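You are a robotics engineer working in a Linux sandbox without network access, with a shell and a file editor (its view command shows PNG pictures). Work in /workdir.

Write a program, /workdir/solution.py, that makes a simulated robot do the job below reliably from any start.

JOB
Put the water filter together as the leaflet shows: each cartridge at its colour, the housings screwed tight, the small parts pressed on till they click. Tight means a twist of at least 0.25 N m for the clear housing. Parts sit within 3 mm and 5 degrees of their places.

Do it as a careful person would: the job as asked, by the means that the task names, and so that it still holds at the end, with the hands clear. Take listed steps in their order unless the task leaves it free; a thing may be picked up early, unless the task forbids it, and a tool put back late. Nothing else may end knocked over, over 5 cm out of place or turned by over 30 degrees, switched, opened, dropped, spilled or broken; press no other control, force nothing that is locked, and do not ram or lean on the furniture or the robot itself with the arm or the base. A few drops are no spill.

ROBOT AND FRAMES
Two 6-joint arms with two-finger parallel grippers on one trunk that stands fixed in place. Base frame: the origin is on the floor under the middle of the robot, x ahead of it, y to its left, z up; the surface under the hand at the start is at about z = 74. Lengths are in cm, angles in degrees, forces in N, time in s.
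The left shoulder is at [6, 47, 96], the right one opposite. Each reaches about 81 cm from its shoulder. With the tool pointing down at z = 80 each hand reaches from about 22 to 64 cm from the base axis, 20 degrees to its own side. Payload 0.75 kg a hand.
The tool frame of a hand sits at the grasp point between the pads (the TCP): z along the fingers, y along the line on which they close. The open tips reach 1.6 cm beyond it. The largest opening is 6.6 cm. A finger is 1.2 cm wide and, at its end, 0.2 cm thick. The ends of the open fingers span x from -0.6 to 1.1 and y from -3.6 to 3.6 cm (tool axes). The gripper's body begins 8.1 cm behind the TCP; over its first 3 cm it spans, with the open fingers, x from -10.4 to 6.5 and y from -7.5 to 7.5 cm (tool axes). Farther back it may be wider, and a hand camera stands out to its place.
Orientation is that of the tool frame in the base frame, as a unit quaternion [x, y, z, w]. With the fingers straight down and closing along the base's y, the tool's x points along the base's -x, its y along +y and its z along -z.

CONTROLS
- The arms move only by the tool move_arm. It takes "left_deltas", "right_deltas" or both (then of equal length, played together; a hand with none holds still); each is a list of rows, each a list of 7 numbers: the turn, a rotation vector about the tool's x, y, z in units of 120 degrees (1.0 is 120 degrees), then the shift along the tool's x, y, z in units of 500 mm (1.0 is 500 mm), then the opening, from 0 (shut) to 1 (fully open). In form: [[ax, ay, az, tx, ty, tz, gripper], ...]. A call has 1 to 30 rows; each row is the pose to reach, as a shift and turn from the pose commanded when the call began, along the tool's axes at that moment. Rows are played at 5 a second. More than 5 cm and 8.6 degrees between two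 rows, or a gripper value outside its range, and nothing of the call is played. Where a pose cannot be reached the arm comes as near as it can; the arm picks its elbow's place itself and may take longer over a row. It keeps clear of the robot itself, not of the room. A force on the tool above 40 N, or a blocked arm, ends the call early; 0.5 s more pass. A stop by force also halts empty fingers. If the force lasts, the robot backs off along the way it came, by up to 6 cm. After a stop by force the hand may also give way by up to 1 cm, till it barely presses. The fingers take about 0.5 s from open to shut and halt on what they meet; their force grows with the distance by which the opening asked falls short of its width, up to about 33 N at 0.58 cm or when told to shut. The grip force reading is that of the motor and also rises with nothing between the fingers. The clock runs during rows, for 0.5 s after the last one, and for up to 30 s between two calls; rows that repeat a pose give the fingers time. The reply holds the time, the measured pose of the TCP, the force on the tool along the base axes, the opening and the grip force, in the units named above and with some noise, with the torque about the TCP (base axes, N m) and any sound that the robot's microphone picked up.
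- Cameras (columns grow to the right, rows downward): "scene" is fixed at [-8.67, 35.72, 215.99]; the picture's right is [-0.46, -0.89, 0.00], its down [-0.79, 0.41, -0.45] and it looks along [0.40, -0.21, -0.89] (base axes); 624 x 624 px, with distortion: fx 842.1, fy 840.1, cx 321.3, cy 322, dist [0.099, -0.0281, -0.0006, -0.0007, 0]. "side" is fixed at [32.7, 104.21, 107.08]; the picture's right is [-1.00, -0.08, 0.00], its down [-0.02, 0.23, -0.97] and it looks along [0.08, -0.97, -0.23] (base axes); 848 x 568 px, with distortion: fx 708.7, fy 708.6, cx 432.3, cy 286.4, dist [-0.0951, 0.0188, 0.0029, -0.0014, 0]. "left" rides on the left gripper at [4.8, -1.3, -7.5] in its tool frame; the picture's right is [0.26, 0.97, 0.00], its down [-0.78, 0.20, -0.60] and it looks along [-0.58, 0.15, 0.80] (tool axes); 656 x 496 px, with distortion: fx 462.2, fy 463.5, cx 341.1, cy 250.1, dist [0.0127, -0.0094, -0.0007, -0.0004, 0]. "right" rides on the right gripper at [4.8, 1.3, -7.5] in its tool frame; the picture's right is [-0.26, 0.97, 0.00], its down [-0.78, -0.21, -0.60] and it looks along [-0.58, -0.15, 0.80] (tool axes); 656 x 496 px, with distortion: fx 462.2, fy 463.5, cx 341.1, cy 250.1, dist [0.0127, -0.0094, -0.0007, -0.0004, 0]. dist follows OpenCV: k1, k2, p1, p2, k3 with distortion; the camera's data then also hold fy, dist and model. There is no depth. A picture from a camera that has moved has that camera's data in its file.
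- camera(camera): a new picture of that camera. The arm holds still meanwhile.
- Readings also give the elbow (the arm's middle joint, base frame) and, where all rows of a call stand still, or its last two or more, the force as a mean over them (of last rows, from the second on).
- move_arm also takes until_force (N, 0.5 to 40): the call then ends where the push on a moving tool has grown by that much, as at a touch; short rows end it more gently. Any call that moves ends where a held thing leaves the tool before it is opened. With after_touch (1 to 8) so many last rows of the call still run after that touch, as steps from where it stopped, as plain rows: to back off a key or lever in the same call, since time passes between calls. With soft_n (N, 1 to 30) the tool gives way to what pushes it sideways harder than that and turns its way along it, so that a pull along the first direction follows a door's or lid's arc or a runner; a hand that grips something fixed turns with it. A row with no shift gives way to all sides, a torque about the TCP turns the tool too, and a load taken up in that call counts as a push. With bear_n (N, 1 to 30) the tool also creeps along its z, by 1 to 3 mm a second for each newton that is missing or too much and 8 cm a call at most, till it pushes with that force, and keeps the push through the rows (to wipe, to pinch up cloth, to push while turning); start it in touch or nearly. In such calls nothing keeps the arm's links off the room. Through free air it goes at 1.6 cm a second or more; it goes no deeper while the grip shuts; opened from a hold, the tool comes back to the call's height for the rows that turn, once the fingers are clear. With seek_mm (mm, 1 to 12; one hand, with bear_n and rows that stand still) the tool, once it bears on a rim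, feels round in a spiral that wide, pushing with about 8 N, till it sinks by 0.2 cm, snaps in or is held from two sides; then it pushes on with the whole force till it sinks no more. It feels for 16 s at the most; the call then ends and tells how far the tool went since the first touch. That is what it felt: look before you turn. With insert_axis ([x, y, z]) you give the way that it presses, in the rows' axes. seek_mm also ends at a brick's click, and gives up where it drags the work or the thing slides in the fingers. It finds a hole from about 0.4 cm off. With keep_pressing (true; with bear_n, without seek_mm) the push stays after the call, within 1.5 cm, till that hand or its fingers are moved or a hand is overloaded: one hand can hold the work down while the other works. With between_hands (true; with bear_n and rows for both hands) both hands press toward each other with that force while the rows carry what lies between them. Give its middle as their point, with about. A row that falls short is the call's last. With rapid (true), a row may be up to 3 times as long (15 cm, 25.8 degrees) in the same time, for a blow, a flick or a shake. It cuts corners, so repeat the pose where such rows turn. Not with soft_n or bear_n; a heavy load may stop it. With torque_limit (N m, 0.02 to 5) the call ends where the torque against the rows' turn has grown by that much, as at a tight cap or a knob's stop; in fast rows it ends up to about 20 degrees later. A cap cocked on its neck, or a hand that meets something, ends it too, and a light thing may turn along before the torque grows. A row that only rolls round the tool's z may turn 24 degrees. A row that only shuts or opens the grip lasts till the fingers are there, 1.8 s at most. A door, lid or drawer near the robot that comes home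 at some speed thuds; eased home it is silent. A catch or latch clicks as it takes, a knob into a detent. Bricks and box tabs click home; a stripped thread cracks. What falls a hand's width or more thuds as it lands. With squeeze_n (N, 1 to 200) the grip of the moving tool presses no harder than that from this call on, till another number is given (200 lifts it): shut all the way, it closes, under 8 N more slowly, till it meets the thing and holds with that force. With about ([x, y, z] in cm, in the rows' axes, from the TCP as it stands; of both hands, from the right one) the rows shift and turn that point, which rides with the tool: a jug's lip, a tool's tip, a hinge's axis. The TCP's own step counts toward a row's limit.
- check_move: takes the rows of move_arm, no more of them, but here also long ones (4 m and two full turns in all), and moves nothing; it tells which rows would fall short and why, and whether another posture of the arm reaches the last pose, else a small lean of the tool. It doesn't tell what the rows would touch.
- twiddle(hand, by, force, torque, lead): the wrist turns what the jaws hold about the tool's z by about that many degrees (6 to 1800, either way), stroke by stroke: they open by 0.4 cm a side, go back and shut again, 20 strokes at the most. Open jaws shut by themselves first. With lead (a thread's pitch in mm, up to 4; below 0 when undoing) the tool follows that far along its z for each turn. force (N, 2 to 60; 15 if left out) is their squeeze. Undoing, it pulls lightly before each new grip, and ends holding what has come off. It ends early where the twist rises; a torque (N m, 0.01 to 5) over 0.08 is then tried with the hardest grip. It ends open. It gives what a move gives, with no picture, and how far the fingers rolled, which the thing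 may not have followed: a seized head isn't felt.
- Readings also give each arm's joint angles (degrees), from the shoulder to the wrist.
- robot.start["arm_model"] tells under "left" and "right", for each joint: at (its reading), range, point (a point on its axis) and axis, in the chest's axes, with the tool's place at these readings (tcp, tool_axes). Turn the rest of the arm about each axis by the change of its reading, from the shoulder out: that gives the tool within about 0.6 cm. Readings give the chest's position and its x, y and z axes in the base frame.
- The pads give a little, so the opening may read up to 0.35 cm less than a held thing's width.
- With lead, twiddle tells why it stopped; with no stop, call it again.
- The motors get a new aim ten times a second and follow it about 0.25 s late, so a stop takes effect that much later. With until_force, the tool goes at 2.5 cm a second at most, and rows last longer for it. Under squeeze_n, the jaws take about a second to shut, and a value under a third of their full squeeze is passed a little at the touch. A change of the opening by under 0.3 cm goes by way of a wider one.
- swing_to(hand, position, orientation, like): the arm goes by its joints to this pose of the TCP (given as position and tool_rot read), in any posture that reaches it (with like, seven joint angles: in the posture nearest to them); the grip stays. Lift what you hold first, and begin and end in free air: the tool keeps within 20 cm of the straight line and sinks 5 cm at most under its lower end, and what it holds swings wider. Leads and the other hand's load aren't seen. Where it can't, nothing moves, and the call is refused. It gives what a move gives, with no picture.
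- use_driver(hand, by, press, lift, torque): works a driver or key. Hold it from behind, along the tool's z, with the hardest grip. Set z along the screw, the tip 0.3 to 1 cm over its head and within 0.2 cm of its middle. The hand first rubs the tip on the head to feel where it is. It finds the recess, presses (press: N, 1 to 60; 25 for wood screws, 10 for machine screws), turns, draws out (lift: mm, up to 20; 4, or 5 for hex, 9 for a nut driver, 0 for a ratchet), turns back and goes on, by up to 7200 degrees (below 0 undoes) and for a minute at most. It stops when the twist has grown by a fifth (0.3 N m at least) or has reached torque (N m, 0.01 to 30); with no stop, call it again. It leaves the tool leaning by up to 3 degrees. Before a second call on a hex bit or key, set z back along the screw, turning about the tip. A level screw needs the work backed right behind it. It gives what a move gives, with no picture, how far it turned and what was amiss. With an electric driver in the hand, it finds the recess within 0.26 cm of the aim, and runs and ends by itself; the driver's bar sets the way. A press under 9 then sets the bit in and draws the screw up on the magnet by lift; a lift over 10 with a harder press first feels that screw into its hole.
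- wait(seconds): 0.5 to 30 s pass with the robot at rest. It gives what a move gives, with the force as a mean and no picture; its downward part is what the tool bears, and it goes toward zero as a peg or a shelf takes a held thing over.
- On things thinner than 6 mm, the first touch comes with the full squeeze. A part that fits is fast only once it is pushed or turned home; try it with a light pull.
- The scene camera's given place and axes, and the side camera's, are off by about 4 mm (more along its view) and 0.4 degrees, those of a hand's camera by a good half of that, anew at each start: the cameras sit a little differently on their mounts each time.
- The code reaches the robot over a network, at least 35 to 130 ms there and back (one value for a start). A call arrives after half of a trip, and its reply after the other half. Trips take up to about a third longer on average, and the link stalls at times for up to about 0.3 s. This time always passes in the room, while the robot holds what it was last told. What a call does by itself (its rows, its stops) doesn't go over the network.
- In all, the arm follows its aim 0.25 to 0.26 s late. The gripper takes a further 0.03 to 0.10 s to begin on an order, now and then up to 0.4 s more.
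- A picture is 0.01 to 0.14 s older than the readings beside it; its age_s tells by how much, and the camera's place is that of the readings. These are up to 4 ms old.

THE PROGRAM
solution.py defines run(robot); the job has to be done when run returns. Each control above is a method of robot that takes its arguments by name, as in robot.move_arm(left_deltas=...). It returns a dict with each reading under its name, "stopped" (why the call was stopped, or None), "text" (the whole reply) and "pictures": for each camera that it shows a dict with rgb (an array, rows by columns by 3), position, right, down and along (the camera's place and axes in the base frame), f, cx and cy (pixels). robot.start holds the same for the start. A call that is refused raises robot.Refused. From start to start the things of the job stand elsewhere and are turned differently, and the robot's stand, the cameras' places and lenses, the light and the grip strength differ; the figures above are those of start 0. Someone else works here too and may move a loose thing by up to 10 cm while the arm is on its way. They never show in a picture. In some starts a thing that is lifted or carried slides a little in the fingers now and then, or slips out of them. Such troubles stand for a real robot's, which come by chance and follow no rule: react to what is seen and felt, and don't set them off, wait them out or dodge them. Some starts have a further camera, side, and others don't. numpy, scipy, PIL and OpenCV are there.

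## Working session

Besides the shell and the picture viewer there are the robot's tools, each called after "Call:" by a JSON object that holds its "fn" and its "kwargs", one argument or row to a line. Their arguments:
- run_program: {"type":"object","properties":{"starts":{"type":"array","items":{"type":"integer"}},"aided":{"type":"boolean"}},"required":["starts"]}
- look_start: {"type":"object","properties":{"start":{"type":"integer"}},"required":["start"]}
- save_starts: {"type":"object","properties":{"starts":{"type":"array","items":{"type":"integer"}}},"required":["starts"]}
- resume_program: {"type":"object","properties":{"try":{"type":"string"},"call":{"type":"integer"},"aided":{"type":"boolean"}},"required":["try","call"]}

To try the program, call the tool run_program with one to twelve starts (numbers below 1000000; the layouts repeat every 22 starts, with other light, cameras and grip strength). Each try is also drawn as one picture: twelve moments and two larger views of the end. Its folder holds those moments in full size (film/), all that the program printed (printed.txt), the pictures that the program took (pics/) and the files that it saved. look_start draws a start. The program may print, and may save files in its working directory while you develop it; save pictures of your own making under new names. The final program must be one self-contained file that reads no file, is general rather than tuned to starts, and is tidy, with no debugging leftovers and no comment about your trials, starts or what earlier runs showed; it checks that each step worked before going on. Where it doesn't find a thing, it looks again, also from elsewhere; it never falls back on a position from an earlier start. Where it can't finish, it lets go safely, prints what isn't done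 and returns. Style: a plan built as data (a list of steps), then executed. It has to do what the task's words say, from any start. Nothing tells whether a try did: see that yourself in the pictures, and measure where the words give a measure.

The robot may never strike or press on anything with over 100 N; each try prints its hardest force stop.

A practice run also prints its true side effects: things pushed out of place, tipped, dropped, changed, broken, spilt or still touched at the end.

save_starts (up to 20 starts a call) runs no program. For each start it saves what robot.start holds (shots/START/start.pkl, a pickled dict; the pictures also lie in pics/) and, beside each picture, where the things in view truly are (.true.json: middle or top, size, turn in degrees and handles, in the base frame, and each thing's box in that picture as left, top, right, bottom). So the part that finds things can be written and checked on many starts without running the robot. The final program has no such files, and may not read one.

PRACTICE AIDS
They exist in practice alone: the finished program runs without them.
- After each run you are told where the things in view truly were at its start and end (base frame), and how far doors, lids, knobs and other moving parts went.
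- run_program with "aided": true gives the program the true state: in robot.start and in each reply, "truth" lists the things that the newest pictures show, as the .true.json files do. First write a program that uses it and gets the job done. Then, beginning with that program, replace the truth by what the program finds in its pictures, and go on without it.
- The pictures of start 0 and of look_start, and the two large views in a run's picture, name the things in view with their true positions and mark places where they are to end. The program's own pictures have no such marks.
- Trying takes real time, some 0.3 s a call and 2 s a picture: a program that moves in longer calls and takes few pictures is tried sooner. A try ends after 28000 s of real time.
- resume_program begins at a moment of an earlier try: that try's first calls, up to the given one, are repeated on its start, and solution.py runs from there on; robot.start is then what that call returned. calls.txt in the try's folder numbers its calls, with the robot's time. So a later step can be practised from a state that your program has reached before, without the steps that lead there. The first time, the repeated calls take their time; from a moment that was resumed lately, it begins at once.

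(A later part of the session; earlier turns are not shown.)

```bash
cd /workdir; cat dev/exp.py dev/hook.py dev/all.py dev/sv.py dev/pl.py dev/fd.py dev/geomfit.py dev/sh.py
```

```text
from all import *
from hook import *
TOUR=((34,0,98,0),(38,-25,110,15),(50,-20,96,-20),(54,-10,101,5),(56,8,96,25),(50,22,108,-25),(40,25,96,0),(48,4,116,30),(48,0,95,-35))
KIND={'red seal':'seal','sediment cartridge':'cartridge','carbon cartridge':'cartridge','mineral cartridge':'cartridge','blue end cap':'end cap','clear housing':'housing','swan neck spout':'spout','flow knob':'knob','green inlet elbow':'elbow','yellow drain cap':'drain cap'}
P=lambda *a:np.array(a,float)
class J: pass
def park(h):
    s=-1 if h=='left' else 1
    return shoulder(h)+heading(s*84)*27+UP*5,tool_rot(s*84)
def setup(robot):
    j=J(); j.robot=robot; j.A={h:Arm(robot,h) for h in HANDS}; j.C={h:HandCamera(j.A[h]) for h in HANDS}
    for h,a in j.A.items(): a.swing(*park(h))
    o=robot.camera(camera='scene'); j.truth=o['truth']; j.scene=View(o['pictures']['scene'])
    base=[t for t in o['truth'] if 'base' in t['name']][0]; T=np.array(base['centre'])+[6,0,4]; tours=[]
    for h,a in j.A.items():
        s=1 if h=='left' else -1; tours.append([])
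        c=robot.start['pictures'][h]; Rm=Rotation.from_quat(robot.start[h+'_tool_rot']).as_matrix().T@np.array([c['right'],c['down'],c['along']]).T
        for r,da,z,roll in TOUR:
            p=shoulder(h)+heading(bearing(T-shoulder(h))+s*da)*r; p[2]=z
            d=T-p-[0,0,5]; tilt=np.clip(54+np.degrees(np.arctan2(d[2],norm(d[:2])+7)),0,50)
            R=tool_rot(bearing(d)-s*9,tilt); R=R@rot_vec(Rm[:,2]*roll*s); q=a.solve(p,R)
            if q is None: continue
            a.follow(a.arc(a.q,q),rest=1); tours[-1].append(j.C[h].snap())
        a.follow(a.arc(a.q,a.solve(*park(h))))
    pickle.dump([('scene',o['pictures']['scene'],None,o['truth'])]+[(h,dict(rgb=v.rgb,f=v.focal[0],fy=v.focal[1],cx=v.centre[0],cy=v.centre[1],dist=v.dist,position=v.p,right=v.R[:,0],down=v.R[:,1],along=v.R[:,2]),v.q,v.opening) for h,T in zip(HANDS,tours) for v in T],open('D.pkl','wb'))
    say('cal',calibrate(list(j.C.values()),tours),[a.offset for a in j.A.values()])
    pickle.dump([(c.arm.offset,c.said,c.mount,c.white) for c in j.C.values()],open('cal.pkl','wb'))
    for c in j.C.values(): c.debug=c.dbg2=None
    j.base={}
    for h,T in zip(HANDS,tours):
        j.base[h],a,n=fit_shape(BASE_SHAPE,(np.r_[base['centre'][:2],77.5],rot_z(base['yaw'])),T,NOTHING,[.5,.5,.5,.01,.01,1],(14,10,8,6,4,3,2)); say(h,'base',j.base[h][0],turn_of(j.base[h][1]),a,n,base['centre'],base['yaw'])
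    j.off=j.base['left'][0]-np.r_[base['centre'][:2],77.5]
    return j
def go(a,p,R,**k):
    path=a.line(a.pose,(p,R),**k)
    if path is None: raise Trouble(f'no line {p} {inverse(a.hand,p,R)}')
    return a.follow(path,rest=1)
def travel(a,p,R,z=100):
    p0,R0=a.pose
    def high(p,R):
        for back in np.arange(0,20,1.):
            q=a.solve(np.r_[p[:2],max(z,p[2])]-back*unit(np.r_[(p-shoulder(a.hand))[:2],0]),R)
            if q is not None: return q
    if p0[2]<z-2: go(a,*forward(a.hand,high(p0,R0)+a.offset))
    a.follow(a.arc(a.q,high(p,R))); go(a,p,R)
def seat(j,h,uv,z=0): return j.base[h][0]+j.base[h][1]@[*uv,z]
def az(h,p): return bearing(p-shoulder(h))
def tr(j,name): return [t for t in j.truth if name in t['name']]
def foot(j,t): return np.r_[t['centre'][:2],t['foot_top_z'][0]]+j.off
def report(robot,name):
    o=robot.camera(camera='scene')
    for t in o['truth']:
        if any(n in t['name'] for n in name): say('   truth',t['name'],t['centre'],t['yaw'],t['tilt'],t['foot_top_z'])
from geomfit import draw,sheet
GRASP={'seal':(0.19,(.45,0,1.35)),'cartridge':(6.0,(.3,0,.6)),'end cap':(1.7,(.42,0,1.25)),'housing':(8.0,(.3,0,.6)),'drain cap':(1.3,(.3,0,1.0)),'elbow':(1.8,(.3,0,.9)),'spout':(1.9,(.3,0,.9)),'knob':(1.5,(.3,0,.9))}
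NP=[0]
def shot(v,Ts,name=''):
    im=bright(v)
    for T in Ts:
        for p in v.project(outline(v,T,np.vstack(Ts),5)[0]): cv2.circle(im,tuple((p*8).round().astype(int)),6,(255,0,255),-1,cv2.LINE_AA,3)
    NP[0]+=1; cv2.imwrite(f'v{NP[0]:02d}_{name}.png',im[::-1,::-1])
    pickle.dump({k:x for k,x in v.__dict__.items() if k!='tones'},open(f'v{NP[0]:02d}.pkl','wb'))
def pick(j,h,kind,p,azi,tilt,yaw=0,squeeze=200,hg=None):
    a,c=j.A[h],j.C[h]; R=tool_rot(azi,tilt); hh,pad=GRASP[kind]; hh=hg or hh; S=SHAPES[kind]
    tcp=lambda p:p+UP*hh-R@pad
    a.set_grip(6.6); travel(a,tcp(p)+UP*4-R[:,2]*7,R); v1=c.look()
    pose,n,m=fit_shape(S,(p,rot_z(yaw)),[v1],NOTHING,[.5,.5,.1,.01,.01,10],(16,10,6,4,3,2)); say('fit1',pose[0]-p,n,m)
    go(a,tcp(pose[0])-R[:,2]*(2.5 if kind=='seal' else 4),R); v2=c.look()
    pose,n,m=fit_shape(S,pose,[v1,v2],NOTHING,[.5,.5,.3,.01,.01,10],(10,6,4,3,2)); say('fit2',pose[0]-p,n,m)
    shot(v2,[placed(S,pose)],'pre')
    a.settle(tcp(pose[0])-R[:,2]*(2.5 if kind=='seal' else 4),R)
    go(a,tcp(pose[0]),R,step=.7); say('err',*a.error(tcp(pose[0]),R)); a.settle(tcp(pose[0]),R,.15,.12,2); say('err',*a.error(tcp(pose[0]),R))
    a.set_grip(0,squeeze_n=squeeze); T=a.pose; say('opening',a.opening,a.force,*a.error(tcp(pose[0]),R))
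    held=(T[1].T@(pose[0]-T[0])*[1,0,1],T[1].T@pose[1])
    go(a,T[0]+UP*5,R,step=1.5); v=c.look()
    j.pad=P(*pad); j.held,n,m=fit_held(kind,held,j.pad,v,wide=9); j.kind=kind; say('held',j.held[0],j.held[0]-held[0],turn_of(j.held[1]@held[1].T),n,m,a.opening)
    shot(v,[placed(placed(S,j.held),v.tool)],'held')
def tool_for(j,p,azi,tilt,lean=0):
    R=tool_rot(azi,tilt); ax=R@j.held[1][:,2]; c=np.cross(ax,rot_z(azi)@rot_y(lean)@UP); R=rot_vec(np.degrees(np.arcsin(norm(c)))*unit(c))@R
    return p-R@j.held[0],R
def part_at(j,a): p,R=a.pose; return p+R@j.held[0],R@j.held[1]
def relook(j,h,name='hover'):
    a,c=j.A[h],j.C[h]; v=c.look(); S=SHAPES[j.kind]; old=j.held; ob=j.base[h]
    j.held,n,m=fit_held(j.kind,old,j.pad,v,placed(BASE_SHAPE,ob)); H=placed(placed(S,j.held),v.tool)
    nb,n2,m2=fit_shape(BASE_SHAPE,ob,[v],H,[.2,.2,.02,.01,.01,.2],(8,5,3,2))
    say('relook held',j.held[0]-old[0],turn_of(j.held[1]@old[1].T),round(n),m,'base',nb[0]-ob[0],turn_of(nb[1]@ob[1].T),round(n2),m2)
    shot(v,[H,placed(BASE_SHAPE,j.base[h])],name)
def press(a,p,R,F,rest=2,step=.3,**k):
    path=a.line(a.pose,(p,R),step=step); ld=a.load(-UP*F); aims=[]; last=a.q
    a.way=np.sign(a.load(-UP))*[0,1,1,0,1,0]
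    return a.send([a.aim_for(q,a.way)+ld*min(1,(i+1)/3) for i,q in enumerate(path+path[-1:]*rest)],**k)
def rel(j,h,s): p,R=part_at(j,j.A[h]); b=rot_z(-az(h,s)); return b@(p-s),b@R[:,2]*57.3,b@j.A[h].force
def fit_held(kind,held,pad,v,others=NOTHING,wide=24,slide=.45):
    S=SHAPES[kind]; p,R=v.tool; found=[]
    axis=held[1][:,2]; G=grid((slide,.15),(.3,.15)); shifts=G[:,:1]*axis+G[:,1:]*np.cross([0,1,0],axis)
    for a in np.arange(-wide,wide+1,3):
        pose=(pad+rot_y(a)@(held[0]-pad),rot_y(a)@held[1])
        sc=edge_scores(v,placed(placed(S,pose),v.tool),others,shifts@R.T,2.5); k=sc.argmax(); found.append((sc[k],(pose[0]+shifts[k],pose[1])))
    found.sort(key=lambda f:-f[0])
    fits=[fit_shape(S,f[1],[v],others,[.15,.1,.15,2,2,2],(6,4,3,2),[v.tool]) for f in found[:3]]
    return max(fits,key=lambda f:f[1]/(f[2]+5))
# development only: logs every call of the robot
import pickle,time,glob,io,os,numpy as np
_f=open('log.txt','w'); T0=time.time()
np.set_printoptions(precision=2,suppress=True,linewidth=220)
def say(*a): print(*a,file=_f,flush=True)
class Spy:
    def __init__(s,r): s._r=r; s.start=r.start; s.Refused=r.Refused; s.n=0; s.t=r.start.get('time_s',0); s.last=r.start; s.truth=r.start.get('truth'); s.out=open('calls.pkl','wb'); s.keep('start',{},r.start)
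    def keep(s,name,kw,o):
        pickle.dump((name,kw,{k:({c:{a:b for a,b in d.items() if a!='rgb'} for c,d in v.items()} if k=='pictures' else v) for k,v in o.items()}),s.out); s.out.flush()
    def __getattr__(s,name):
        f=getattr(s._r,name)
        def g(**kw):
            o=f(**kw); s.n+=1; s.keep(name,kw,o); s.t=o.get('time_s',s.t); s.last=o; s.truth=o.get('truth',s.truth)
            extra=[l for l in o['text'].split('\n') if not l.startswith(('left_','right_','chest','time_s','truth')) and 'joints allow' not in l]
            if extra and name!='camera': say(f'   [{s.n} t={s.t}]',' | '.join(extra)[:400])
            return o
        return g
class _P(pickle.Pickler):
    def persistent_id(s,o): return 'robot' if isinstance(o,Spy) else None
def checkpoint(robot,state,name=''):
    with open(f'ck_{robot.n}.pkl','wb') as f: _P(f).dump(state)
    say(f'== checkpoint {robot.n} t={robot.t} real={time.time()-T0:.0f} {name}')
def restore(robot,run,n):
    class U(pickle.Unpickler):
        def persistent_load(s,i): return robot
    robot.n=n
    return U(open(f'/workdir/runs/{run}/ck_{n}.pkl','rb')).load()
# development only: loads the source parts into this module
import glob as _g, pickle, time, sys, json, types
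for _f in sorted(_g.glob('/workdir/src/*.py')): exec(compile(open(_f).read(),_f,'exec'))
np.set_printoptions(precision=2,suppress=True,linewidth=220)
def tour(run):
    D=pickle.load(open(run+'/D.pkl','rb')); cams=[];tours=[]
    for h in HANDS:
        a=types.SimpleNamespace(hand=h,offset=np.zeros(6)); cams.append(HandCamera(a)); T=[]
        for n,c,q,o in D:
            if n==h: v=View(c); v.opening,v.q,v.as_read=o,q,(v.p,v.R); T.append(v)
        tours.append(T)
    return cams,tours,View(D[0][1]),D[0][3]
RUNS=sorted(_g.glob('/workdir/runs/01[12]_*'))
def caltour(run):
    cams,tours,sc,truth=tour(run)
    for c,T,k in zip(cams,tours,pickle.load(open(run+'/cal.pkl','rb'))):
        c.arm.offset,c.said,c.mount,c.white=k
        for v in T: c.read_joints(v); c.place(v)
    return cams,tours,sc,truth
def bright(v,g=.75): return np.clip((v.rgb/v.white)**g*235,0,255).astype(np.uint8)[...,::-1].copy()
import sys,resource; sys.path.insert(0,'/workdir/dev')
from fd import *
ims=[]
for s in (0,1,2,8,9,11,4):
    cams,tours,sc,truth,P=pickle.load(open(f'/tmp/t_{s}.pkl','rb'))
    for T in tours:
        w=white_of(T)
        for v in T: v.white=w
    V=tours[0]+tours[1]; sc.white=white_of([sc]); t0=time.time()
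    b0,q=fit_base(BASE_SHAPE,find_base(sc),[sc],NOTHING,1.8,.01); b,q2=fit_base(BASE_SHAPE,[b0],V,NOTHING,1.8,.5)
    sc.p=sc.p+b[0]-b0[0]; room=Room(b,find_leaflet(P,b)); tb=[t for t in truth if 'base' in t['name']][0]; off=b[0][:2]-tb['centre'][:2]
    arms=np.vstack([arm_tubes(types.SimpleNamespace(hand=h,offset=np.zeros(6),q=inverse(h,shoulder(h)+heading(k*84)*27+UP*5,tool_rot(k*84)))) for h,k in (('left',-1),('right',1))])
    o=f'{s}: '
    for part in room.parts:
        if part.kind=='spout':
            F=sightings(part,without_known(sc,shell(room.tubes())),room.open_table(.35,.5),stances('spout',False)); F.sort(key=lambda f:-f[0]); print('    ',[t for t in truth if 'spout' in t['name']][0]['centre'],' '.join(f'{a:.2f}@{p[0][0]:.0f},{p[0][1]:.0f}' for a,p in F[:6]))
        sc_,part.pose=room.search(part,sc,V,arms)
        if part.pose is None: o+=f' {part.kind[:4]} NONE'; continue
        p=part.pose; T=[t for t in truth if NAME.get(t['name'])==(part.kind,part.colour)]
        d,t=min([(norm(p[0][:2]-off+(p[1][:2,0]*2.3 if part.kind=='spout' else 0)-t['centre'][:2]),t) for t in T]+[(9,0)],key=lambda x:x[0])
        o+=f' {part.kind[:4]} {sc_:.2f}/{d:.1f}'+(f"/{wrap(bearing(p[1][:,0])-t['yaw']):.0f}" if part.kind in POINTED and t else '')
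    t1=time.time(); room.map_clutter(sc,arms,V); print(o,round(t1-t0),round(time.time()-t1),len(room.points()),resource.getrusage(0).ru_maxrss//1000)
    pickle.dump(room,open(f'/tmp/room_{s}.pkl','wb'))
    im=bright(sc); F=room.fixed
    for k,c in ((np.abs(F[:,2]-room.floor-.95)<.01,(0,255,0)),(np.abs(F[:,2]-room.floor-.5)<.01,(0,0,255))):
        for p in sc.project(F[k]): cv2.circle(im,tuple(p.round().astype(int)),1,c,-1)
    ims.append(im[100:520])
sheet(ims[:6],3)
import sys; sys.path.insert(0,'/workdir/dev')
from geomfit import *
ARMS=[Arm.__new__(Arm) for h in HANDS]
for a,h in zip(ARMS,HANDS): a.hand=h; a.offset=np.zeros(6)
def show(kind,c):
    c=c+np.array([h.cost for h in holds(kind)]); i,j,k=np.unravel_index(c.argmin(),c.shape)
    return f"{c.min():.1f}{'LR'[i]}{holds(kind)[j].tilt}/{int(wrap(SPINS[k]))}" if np.isfinite(c.min()) else 'X'
def seats(room,base):
    r=copy.deepcopy(room); r.base=base; out=[]
    for p in r.parts: p.pose=None
    L=[('seal',s,0,0,3) for s in SOCKETS]+[('cartridge',s,0,0,3) for s in SOCKETS]+[('end cap',s,6.95,0,2) for s in SOCKETS]+[('housing',s,.4,0,10) for s in SOCKETS]+[('drain cap',POSTS['drain cap'],0,0,2),('elbow',POSTS['elbow'],0,180,2),('spout',POSTS['spout'],0,0,2),('knob',POSTS['knob'],0,0,2)]
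    for kind,at,z,yaw,rise in L:
        seat=(np.r_[at,z],rot_z(yaw)); pose=within(base,seat)
        if kind not in POINTED: pose=(pose[0],np.eye(3))
        P=r.points(); P=P[(norm((P-pose[0])[:,:2])>SHAPES[kind][:,6].max()+.1)]
        out.append((kind,all_stands(ARMS,kind,pose,P,r.floor,rise,TO_LEAVE)))
        next(p for p in r.parts if p.kind==kind and not p.seat).seat=seat
    return out
if __name__=='__main__':
    t0=time.time()
    for k in GRIPS: print(k,[(h.tilt,int(np.isfinite(h.cost).sum()),round(float(h.cost.min()),1)) for h in holds(k)])
    print(time.time()-t0)
    for s in (0,1,2,8,9,11,4):
        room=pickle.load(open(f'/tmp/room_{s}.pkl','rb')); t0=time.time()
        print(s,'seats',' '.join(k[:3]+' '+show(k,c) for k,c in seats(room,room.base)),round(time.time()-t0,1)); t0=time.time(); o=''
        for p in room.parts:
            o+=' '+p.kind[:3]+' '+show(p.kind,all_stands(ARMS,p.kind,p.pose,room.points([p]),room.floor,4,TO_PICK)); p.pose=None
        print('  picks',o,round(time.time()-t0,1))
from geomfit import *
NAME={'red seal':('seal','red'),'sediment cartridge':('cartridge','white'),'carbon cartridge':('cartridge','black'),'mineral cartridge':('cartridge','orange'),'blue end cap':('end cap','blue'),'clear housing':('housing','clear'),'swan neck spout':('spout','chrome'),'flow knob':('knob','black'),'green inlet elbow':('elbow','green')}
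def scenes():
    for r in RUNS+['/workdir/runs/013_start4']:
        D=pickle.load(open(r+'/D.pkl','rb')); yield r[-8:],View(D[0][1]),D[0][3]
if __name__=='__main__':
  for name,v,truth in scenes():
    t0=time.time(); v.white=white_of([v]); g=find_base(v); pose,q=fit_base(g,[v],NOTHING,1.8); b=[t for t in truth if 'base' in t['name']][0]
    top=v.sample(v.tones,v.project(pose[0]+grid((15,1),(6,1),(0,1))@pose[1].T))
    print(name,'base',pose[0]-b['centre'],round(wrap(bearing(pose[1][:,0])-b['yaw']),1),round(q,2),np.median(top,0),round(time.time()-t0,1))
    v.p=v.p+(np.r_[b['centre'][:2],77.6]-pose[0])*[1,1,0]
    spots=table_spots(.35); spots=spots[np.minimum(norm((spots-shoulder('left'))[:,:2]),norm((spots-shoulder('right'))[:,:2]))<80]
    spots=spots[(np.abs((spots-pose[0])@pose[1])[:,:2]-BASE_SIZE[:2]/2).max(1)>.5]
    for k in dict.fromkeys(PARTS):
        t0=time.time(); part=Part(*k); S=sightings(part,v,NOTHING,spots); T=[t for t in truth if NAME.get(t['name'])==k]; o=''; last=[]
        for s,p in S[:40]:
            if any(norm(p[0]-l)<3 for l in last): continue
            last.append(p[0])
            d=min([norm(p[0][:2]+(p[1][:2,0]*2.3 if k[0]=='spout' else 0)-t['centre'][:2]) for t in T]+[99])
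            o+=f' {s:.2f}'+(f'(ok{d:.1f})' if d<1.5 else f'@{p[0][0]:.0f},{p[0][1]:.0f}')
            if len(last)>=PARTS.count(k)+2: break
        print('   ',part.name.ljust(17),f'{time.time()-t0:.1f}s',o)
import sys; sys.path.insert(0,'/workdir/dev')
from all import *
from scipy.optimize import least_squares
NONE=np.zeros((0,10))
def tag(points,tubes):
    a,b=tubes[:,:3],tubes[:,3:6]; ax=unit(b-a); L=norm(b-a); d=points[:,None]-a; t=(d*ax).sum(-1)/L; rad=d-(t*L)[...,None]*ax; r=norm(rad)
    e=np.stack([np.abs(r-tubes[:,6]),np.abs(r-tubes[:,7])],-1)+(np.maximum(t-1,0)+np.maximum(-t,0))[...,None]*L[:,None]
    k,s=np.unravel_index(e.reshape(len(points),-1).argmin(1),e.shape[1:]); i=np.arange(len(points))
    return k,s,t[i,k],unit(rad[i,k])
def geomfit(make,g,cases,spread,reaches=(6,4,3,2,2,2),gs=.3):
    """cases: [pose,views,others]"""
    g=np.array(g,float); n=len(g)
    for reach in reaches:
        T=np.array(make(g)); M=[]
        for ci,(pose,views,others) in enumerate(cases):
            for v in views:
                P,Tn=outline(v,placed(T,pose),others,5)
                if not len(P): continue
                px,ac=v.normals(P,Tn); f,w=v.edges(px,ac,reach); M.append((ci,v,tag((P-pose[0])@pose[1],T),px+ac*f[:,None],ac,w))
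        def res(z):
            T=np.array(make(z[:n])); out=[]; PS=[moved_by(c[0],z[n+6*i:n+6*i+6]) for i,c in enumerate(cases)]
            for ci,v,(k,s,t,rad),px,ac,w in M:
                P=T[k,:3]+(T[k,3:6]-T[k,:3])*t[:,None]+rad*T[k,6+s][:,None]; out.append(((v.project(PS[ci][0]+P@PS[ci][1].T)-px)*ac).sum(1))
            return np.concatenate(out)
        W=np.concatenate([m[-1] for m in M]); z0=np.r_[g,np.zeros(6*len(cases))]
        z,H=refine(res,W*.2,z0,z0,np.r_[np.broadcast_to(gs,n),np.tile(spread,len(cases))],reach*.6,2); g=z[:n]
        for i,c in enumerate(cases): c[0]=moved_by(c[0],z[n+6*i:n+6*i+6])
    r=res(z); K=np.concatenate([m[2][0]*6+m[2][1]*3+np.where(m[2][2]<.01,0,np.where(m[2][2]>.99,2,1)) for m in M])
    q={f'{k//6}{"oi"[k//3%2]}{"bst"[k%3]}':(int((K==k).sum()),round(float((W*(abs(r)<1))[K==k].mean()),2)) for k in np.unique(K)}
    return g,q
def draw(v,T,others=NONE,S=2,size=200,centre=None):
    P,_=outline(v,T,others,4); c=v.project(T[:,:6].reshape(-1,3).mean(0) if centre is None else centre); o=(c-size/2).round()
    im=cv2.warpAffine(bright(v),np.array([[S,0,-o[0]*S],[0,S,-o[1]*S]],float),(int(size*S),)*2,flags=cv2.INTER_CUBIC)
    for p in (v.project(P)-o)*S: cv2.circle(im,tuple((p*8).round().astype(int)),7,(255,0,255),-1,cv2.LINE_AA,3)
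    return im[::-1,::-1] if hasattr(v,'q') else im
def sheet(ims,cols,name='/workdir/pics/s.png'):
    ims=list(ims)
    while len(ims)%cols: ims.append(ims[0]*0)
    cv2.imwrite(name,np.vstack([np.hstack(ims[i:i+cols]) for i in range(0,len(ims),cols)]))
def loadv(run,n):
    v=View.__new__(View); v.__dict__.update(pickle.load(open(f'/workdir/runs/{run}/v{n:02d}.pkl','rb'))); return v
import sys,cv2,numpy as np,glob
# usage: sh.py cols scale files...
cols,sc=int(sys.argv[1]),float(sys.argv[2]); ims=[]
for f in sys.argv[3:]:
    im=cv2.resize(cv2.imread(f),(int(656*sc),int(496*sc)),interpolation=cv2.INTER_AREA if sc<1 else cv2.INTER_CUBIC)
    cv2.putText(im,f.split('/')[-1][:-4],(5,15),0,.5,(0,255,255),1); ims.append(im)
while len(ims)%cols: ims.append(ims[0]*0)
cv2.imwrite('/workdir/pics/s.png',np.vstack([np.hstack(ims[i:i+cols]) for i in range(0,len(ims),cols)]))
```

```bash
cd /workdir; for r in 014 015 016 017 018 019 020 021 022 023; do echo "== $r"; wc -l runs/${r}_start4/solution.py; done; cat runs/014_start4/solution.py; echo ------; cat runs/021_start4/solution.py; echo -----; cat runs/023_start4/solution.py; ls /tmp/*.pkl
```

```text
== 014
12 runs/014_start4/solution.py
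== 015
17 runs/015_start4/solution.py
== 016
13 runs/016_start4/solution.py
== 017
21 runs/017_start4/solution.py
== 018
28 runs/018_start4/solution.py
== 019
21 runs/019_start4/solution.py
== 020
23 runs/020_start4/solution.py
== 021
26 runs/021_start4/solution.py
== 022
26 runs/022_start4/solution.py
== 023
14 runs/023_start4/solution.py
import sys; sys.path.insert(0,'/workdir/dev')
from exp import *
def run(robot):
    robot=Spy(robot); j=restore(robot,'013_start4',37)
    a=j.A['left']; s=seat(j,'left',SOCKETS[1]); R=tool_rot(az('left',s),35)
    a.set_grip(6.6); travel(a,s+[0,0,6],R); go(a,s+[0,0,2.0],R); a.set_grip(0); say('open',a.opening,a.force)
    p=a.pose[0]; d=-heading(az('left',s))
    for k in np.arange(1,11.):
        ok=a.send([a.aim_for(a.solve(p+d*k,R),a.way*0)+a.load(d*15)]*2); say(k,ok,a.pose[0]-p,a.force,a.opening)
        if not ok: break
    a.set_grip(6.6); go(a,a.pose[0]+[0,0,8],R); travel(a,*park('left'))
    report(robot,['base'])
------
import sys; sys.path.insert(0,'/workdir/dev')
from exp import *
def run(robot):
    robot=Spy(robot); j=restore(robot,'013_start4',37); h='right'; a=j.A[h]
    for kind,name,tilt,paz in (('knob','knob',25,20),('spout','spout',38,40)):
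        s=lambda z:seat(j,h,POSTS[kind],z); A=az(h,s(0)); d=heading(A); V=[]
        a.set_grip(6.6)
        for k in (-20,20):
            R=tool_rot(A+k,tilt); travel(a,s(5)-R[:,2]*4,R,z=96 if k<0 else 0); V.append(j.C[h].look())
        nb,n,m=fit_shape(BASE_SHAPE,j.base[h],V,NOTHING,[.2,.2,.1,.01,.01,.3],(8,5,3,2)); say('base',nb[0]+nb[1]@[*POSTS[kind],0]-s(0),n,m); j.base[h]=nb; shot(V[0],[placed(BASE_SHAPE,nb)])
        def at(x,z,lean=0): return tool_for(j,s(z)+d*x,A,tilt,lean)
        t=tr(j,name)[0]
        if kind=='spout': GRASP['spout']=(9,(.3,0,.6))
        pick(j,h,kind,foot(j,t),paz,tilt,yaw=t['yaw'])
        travel(a,*at(0,4),z=102); relook(j,h)
        go(a,*at(0,1.9,0),step=.5); a.settle(*at(0,1.9,0),.05,.15); relook(j,h); checkpoint(robot,j,kind+' hover')
        for z in (1.2,.8,.4,.1):
            go(a,*at(0,z,0),step=.25); say(z,*rel(j,h,s(0)))
        relook(j,h); report(robot,[name])
        for F in (3,6,10,15,20):
            press(a,*at(0,0,0),F); say(F,*rel(j,h,s(0)))
        relook(j,h); report(robot,[name]); a.follow([a.q]); 
        for z in (.5,1,1.5): go(a,*at(0,z,0),step=.25); say('pull',z,*rel(j,h,s(0)))
        report(robot,[name]); press(a,*at(0,0,0),10); a.follow([a.q])
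        a.set_grip(6.6); go(a,a.pose[0]+UP*3-d*6,a.pose[1]); shot(j.C[h].look(),[placed(BASE_SHAPE,j.base[h])],'after')
        report(robot,[name,'base']); travel(a,*park(h)); checkpoint(robot,j,kind)
-----
import sys; sys.path.insert(0,'/workdir/dev')
from exp import *
def run(robot):
    robot=Spy(robot); j=restore(robot,'022_start4',96); h='right'; a=j.A[h]; kind='knob'; tilt=25
    s=lambda z:seat(j,h,POSTS[kind],z); A=az(h,s(0)); R=tool_rot(A-15,tilt)
    tip=lambda z:(s(z)-R@P(.6,0,1.64),R)
    a.set_grip(0); travel(a,*tip(4),z=98); a.settle(*tip(4)); go(a,*tip(2.5),step=.3)
    for F in (3,6,10,15,20,25,30):
        press(a,*tip(2.5),F); p,R2=a.pose; say(F,p+R2@P(.6,0,1.64)-s(0),a.force,[k for k in robot.last if not k.startswith(('left','right','chest'))]); 
        if F in (6,15,30): report(robot,['knob'])
    a.follow([a.q]); go(a,*tip(6)); a.set_grip(6.6)
    go(a,s(1.5)-R@P(.3,0,.9),R,step=.7); a.set_grip(0); p=a.pose[0]
    for z in (.5,1,1.5,2.5): go(a,p+UP*z,R,step=.25); say('pull',z,a.pose[0]-p,a.force)
    report(robot,['knob','base'])
/tmp/room_0.pkl
/tmp/room_1.pkl
/tmp/room_11.pkl
/tmp/room_2.pkl
/tmp/room_4.pkl
/tmp/room_8.pkl
/tmp/room_9.pkl
/tmp/t_0.pkl
/tmp/t_1.pkl
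/tmp/t_11.pkl
/tmp/t_2.pkl
/tmp/t_4.pkl
/tmp/t_8.pkl
/tmp/t_9.pkl
```

View /workdir/start0/pics/000_scene.png

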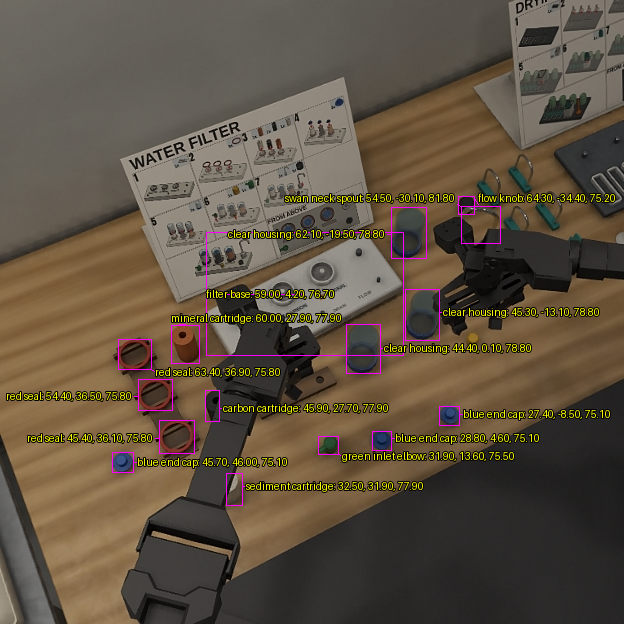

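```bash
cd /workdir; for r in 015 016 017 018 019 020 022; do echo "== $r"; cat runs/${r}_start4/solution.py; done
```

```text
== 015
import sys; sys.path.insert(0,'/workdir/dev')
from exp import *
def run(robot):
    robot=Spy(robot); j=restore(robot,'013_start4',37); h='left'; a=j.A[h]
    t=tr(j,'seal')[0]; pick(j,h,'seal',foot(j,t),16,25,squeeze=15)
    s=lambda z:seat(j,h,SOCKETS[0],z); A=az(h,s(0))
    travel(a,*tool_for(j,s(3),A,25),z=92); relook(j,h)
    go(a,*tool_for(j,s(2),A,25)); relook(j,h); checkpoint(robot,j,'seal hover')
    for off in ((0,0),(.1,0),(-.1,0),(0,.1),(0,-.1),(.2,0),(-.2,0),(0,.2),(0,-.2),(.3,0),(0,.3)):
        o=rot_z(A)@[*off,0]
        go(a,*tool_for(j,s(2)+o,A,25),step=.5); a.settle(*tool_for(j,s(2)+o,A,25),.05,.15); r0=rel(j,h,s(0))
        go(a,*tool_for(j,s(.7)+o,A,25),step=.25); say(off,r0[0],'->',*rel(j,h,s(0)),a.opening)
        go(a,*tool_for(j,s(2.2)+o,A,25),step=.5); relook(j,h,'up')
    go(a,*tool_for(j,s(2),A,25),step=.5); a.settle(*tool_for(j,s(2),A,25),.05,.15)
    go(a,*tool_for(j,s(.1),A,25),step=.25); say(*rel(j,h,s(0))); relook(j,h,'down')
    a.set_grip(6.6); go(a,a.pose[0]+UP*4,a.pose[1]); shot(j.C[h].look(),[placed(BASE_SHAPE,j.base[h])],'after')
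    report(robot,['seal','base']); checkpoint(robot,j,'seal 1')
== 016
import sys; sys.path.insert(0,'/workdir/dev')
from exp import *
def run(robot):
    robot=Spy(robot); j=restore(robot,'013_start4',37); h='left'; a=j.A[h]
    t=tr(j,'seal')[0]; pick(j,h,'seal',foot(j,t),16,25,squeeze=200)
    s=lambda z:seat(j,h,SOCKETS[0],z); A=az(h,s(0))
    travel(a,*tool_for(j,s(4),A,25),z=92); relook(j,h)
    go(a,*tool_for(j,s(2),A,25)); relook(j,h); checkpoint(robot,j,'seal hover')
    for off in ((0,0),(0,0),(0,0),(.1,0),(-.1,0),(0,.1),(0,-.1),(0,.2),(0,-.2),(.2,0),(-.2,0)):
        o=rot_z(A)@[*off,0]
        go(a,*tool_for(j,s(2)+o,A,25),step=.5); a.settle(*tool_for(j,s(2)+o,A,25),.05,.15); r0=rel(j,h,s(0))
        go(a,*tool_for(j,s(.7)+o,A,25),step=.25); say(off,r0[0],'->',*rel(j,h,s(0)),a.opening)
        go(a,*tool_for(j,s(2.2)+o,A,25),step=.5); relook(j,h,'up')
== 017
import sys; sys.path.insert(0,'/workdir/dev')
from exp import *
def run(robot):
    robot=Spy(robot); j=restore(robot,'016_start4',56); h='left'; a=j.A[h]
    s=lambda z:seat(j,h,SOCKETS[0],z); A=az(h,s(0)); d=heading(A)
    def at(x,z,lean): return tool_for(j,s(z)+d*x,A,25,lean)
    go(a,*at(.3,2.2,7),step=.5); a.settle(*at(.3,2.2,7),.05,.15); say(*rel(j,h,s(0)))
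    for x,z,l in ((.3,1.5,7),(.1,1.25,7),(-.08,1.0,7),(0,.6,4),(0,.25,0)):
        go(a,*at(x,z,l),step=.2); relook(j,h,'in'); say(x,z,l,*rel(j,h,s(0)))
    a.set_grip(6.6); go(a,a.pose[0]+UP*4-d*3,a.pose[1]); shot(j.C[h].look(),[placed(BASE_SHAPE,j.base[h])],'after')
    report(robot,['seal','base']); checkpoint(robot,j,'seal 1')
    t=tr(j,'sediment')[0]; pick(j,h,'cartridge',foot(j,t),0,25)
    travel(a,*tool_for(j,s(4),A,25),z=98); relook(j,h)
    go(a,*at(0,2.3,0),step=.5); a.settle(*at(0,2.3,0),.05,.15); relook(j,h); checkpoint(robot,j,'cart hover')
    for z in (1.5,1,.5,0,-.5):
        go(a,*at(0,z,0),step=.25); say(z,*rel(j,h,s(0)))
    relook(j,h)
    for F in (5,10,15):
        press(a,*at(0,0,0),F); say(F,*rel(j,h,s(0)))
    relook(j,h); a.follow([a.q]); a.set_grip(6.6); go(a,a.pose[0]+UP*4-d*3,a.pose[1]); shot(j.C[h].look(),[placed(BASE_SHAPE,j.base[h])],'after')
    report(robot,['seal','sedi','base']); checkpoint(robot,j,'cart 1')
== 018
import sys; sys.path.insert(0,'/workdir/dev')
from exp import *
def run(robot):
    robot=Spy(robot); j=restore(robot,'017_start4',110); h='left'; a=j.A[h]
    j.base=restore(robot,'013_start4',37).base; robot.n=110
    s0=seat(j,h,SOCKETS[0],0); A=az(h,s0); d=heading(A); V=[]
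    for k in (-25,25):
        R=tool_rot(A+k,20); go(a,s0+UP*12-R[:,2]*2,R); V.append(j.C[h].look())
    pose,n,m=fit_shape(SHAPES['cartridge'],(s0,np.eye(3)),V,NOTHING,[.3,.3,.3,.01,.01,.01],(12,8,5,3,2)); say('cart',pose[0]-s0,n,m)
    j.top=pose[0]+UP*7.8; s=lambda z:j.top+UP*(z-.85)
    def at(x,z,lean=0): return tool_for(j,s(z)+d*x,A,25,lean)
    t=tr(j,'end cap')[1]; pick(j,h,'end cap',foot(j,t),-10,25)
    travel(a,*at(0,3),z=96); relook(j,h)
    go(a,*at(0,1.3,0),step=.5); a.settle(*at(0,1.3,0),.05,.15); relook(j,h); checkpoint(robot,j,'cap hover')
    for z in (.7,.3,0):
        go(a,*at(0,z,0),step=.25); say(z,*rel(j,h,s(0)))
    relook(j,h)
    for F in (3,6,10,15,20):
        press(a,*at(0,0,0),F); say(F,*rel(j,h,s(0)))
    relook(j,h); a.follow([a.q]); a.set_grip(6.6); go(a,a.pose[0]+UP*4-d*3,a.pose[1]); shot(j.C[h].look(),[placed(BASE_SHAPE,j.base[h])],'after')
    report(robot,['cap','sedi','base']); travel(a,*park(h)); checkpoint(robot,j,'cap 1')
    # housing over to the left hand
    t=tr(j,'housing')[1]; p=foot(j,t); pick(j,h,'housing',p,az(h,p),25)
    s=lambda z:j.top+UP*(z-7.8)
    travel(a,*at(0,11),z=99); relook(j,h)
    for z in (9,6,3):
        go(a,*at(0,z,0),step=.8); say(z,*rel(j,h,s(0)))
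    relook(j,h); checkpoint(robot,j,'housing hover')
== 019
import sys; sys.path.insert(0,'/workdir/dev')
from exp import *
def run(robot):
    robot=Spy(robot); j=restore(robot,'018_start4',177); h='left'; a=j.A[h]
    s=lambda z:j.top+UP*(z-7.8); A=az(h,s(0)); d=heading(A)
    def at(x,z,lean=0): return tool_for(j,s(z)+d*x,A,25,lean)
    for z in (2,1.5,1.2,.9,.6,.3):
        go(a,*at(0,z,0),step=.25); say(z,*rel(j,h,s(0)))
    report(robot,['hous']); z=part_at(j,a)[0][2]-s(0)[2]
    p0,R0=at(0,z)
    def orbit(ang,dz=0,back=0): c=s(0); return c+rot_z(ang)@(p0-c-R0[:,2]*back)+UP*dz,rot_z(ang)@R0
    def sweep(a0,a1,dz,F,step=6,**k):
        n=int(np.ceil(abs(a1-a0)/step)); path=[a.solve(*orbit(t,dz)) for t in np.linspace(a0,a1,n+1)[1:]]; ld=a.load(-UP*F); aims=[]; last=a.q
        for q in path: a.way=np.clip(.5*a.way+(q-last)/.12,-1,1); aims.append(a.aim_for(q,a.way)+ld); last=q
        return a.send(aims+aims[-1:],**k)
    ang=0; dz=0
    for stroke in range(6):
        for t in np.arange(ang-15,-46,-15):
            ok=sweep(t+15,t,dz,5); p,R=a.pose; dz=p[2]-p0[2]; say(stroke,t,ok,round(wrap(bearing(R[:,1])-bearing(R0[:,1])),1),*rel(j,h,s(0)),a.torque,a.opening)
        report(robot,['hous']); checkpoint(robot,j)
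        a.follow([a.solve(*orbit(-45,dz))]); a.set_grip(6.6); sweep(-45,45,dz,0); say('back',*a.error(*orbit(45,dz)),a.torque); a.set_grip(0); ang=45
== 020
import sys; sys.path.insert(0,'/workdir/dev')
from exp import *
def run(robot):
    robot=Spy(robot); j=restore(robot,'019_start4',243); h='left'; a=j.A[h]
    c=j.top+P(.15,-.1,-7.8); A=az(h,c)
    def orbit(ang,z): R=tool_rot(A+ang,25); return c+UP*z-R@j.pad,R
    def sweep(a0,a1,z,F,step=6,**k):
        n=max(1,int(np.ceil(abs(a1-a0)/step))); path=[a.solve(*orbit(t,z)) for t in np.linspace(a0,a1,n+1)[1:]]; ld=a.load(-UP*F); aims=[]; last=a.q
        for q in path: a.way=np.clip(.5*a.way+(q-last)/.12,-1,1); aims.append(a.aim_for(q,a.way)+ld); last=q
        return a.send(aims+aims[-1:],**k)
    def state(): p,R=a.pose; return round(wrap(bearing(R[:,1])-90-A),1),rot_z(-A)@(p+R@j.pad-c),a.force,a.torque,a.opening
    z=8.6
    for stroke in range(9):
        a.follow([a.q]); a.set_grip(6.6); sweep(state()[0],45,z,0); a.set_grip(0); say('grip',*state())
        for t in (15,-15,-45):
            ok=sweep(t+30,t,z,2,torque_limit=.3); say(stroke,t,ok,*state())
            if not ok: break
        report(robot,['hous']); checkpoint(robot,j)
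        if not ok: break
    t=state()[0]
    for k in range(1,9):
        ok=sweep(t-3*k+3,t-3*k,z,2); say(k,ok,*state()); 
        if k%2==0: report(robot,['hous','base'])
== 022
import sys; sys.path.insert(0,'/workdir/dev')
from exp import *
def run(robot):
    robot=Spy(robot); j=restore(robot,'013_start4',37); h='right'; a=j.A[h]
    for kind,name,tilt,paz in (('knob','knob',25,-20),('spout','spout',38,40)):
        s=lambda z:seat(j,h,POSTS[kind],z); A=az(h,s(0)); d=heading(A); V=[]
        a.set_grip(6.6)
        for k in (-20,20):
            R=tool_rot(A+k,tilt); travel(a,s(5)-R[:,2]*4,R,z=96 if k<0 else 0); V.append(j.C[h].look())
        nb,n,m=fit_shape(BASE_SHAPE,j.base[h],V,NOTHING,[.2,.2,.1,.01,.01,.3],(8,5,3,2)); say('base',nb[0]+nb[1]@[*POSTS[kind],0]-s(0),n,m); j.base[h]=nb; shot(V[0],[placed(BASE_SHAPE,nb)])
        def at(x,z,lean=0): return tool_for(j,s(z)+d*x,A,tilt,lean)
        t=tr(j,name)[0]
        if kind=='spout': GRASP['spout']=(9,(.3,0,.6))
        pick(j,h,kind,foot(j,t),paz,tilt,yaw=t['yaw'])
        travel(a,*at(0,4),z=102); relook(j,h)
        go(a,*at(0,1.9,0),step=.5); a.settle(*at(0,1.9,0),.05,.15); relook(j,h); checkpoint(robot,j,kind+' hover')
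        for z in (1.2,.8,.4,.1):
            go(a,*at(0,z,0),step=.25); say(z,*rel(j,h,s(0)))
        relook(j,h); report(robot,[name])
        for F in (3,6,10,15,20):
            press(a,*at(0,0,0),F); say(F,*rel(j,h,s(0)))
        relook(j,h); report(robot,[name]); a.follow([a.q]); 
        for z in (.5,1,1.5): go(a,*at(0,z,0),step=.25); say('pull',z,*rel(j,h,s(0)))
        report(robot,[name]); press(a,*at(0,0,0),10); a.follow([a.q])
        a.set_grip(6.6); go(a,a.pose[0]+UP*3-d*6,a.pose[1]); shot(j.C[h].look(),[placed(BASE_SHAPE,j.base[h])],'after')
        report(robot,[name,'base']); travel(a,*park(h)); checkpoint(robot,j,kind)
```

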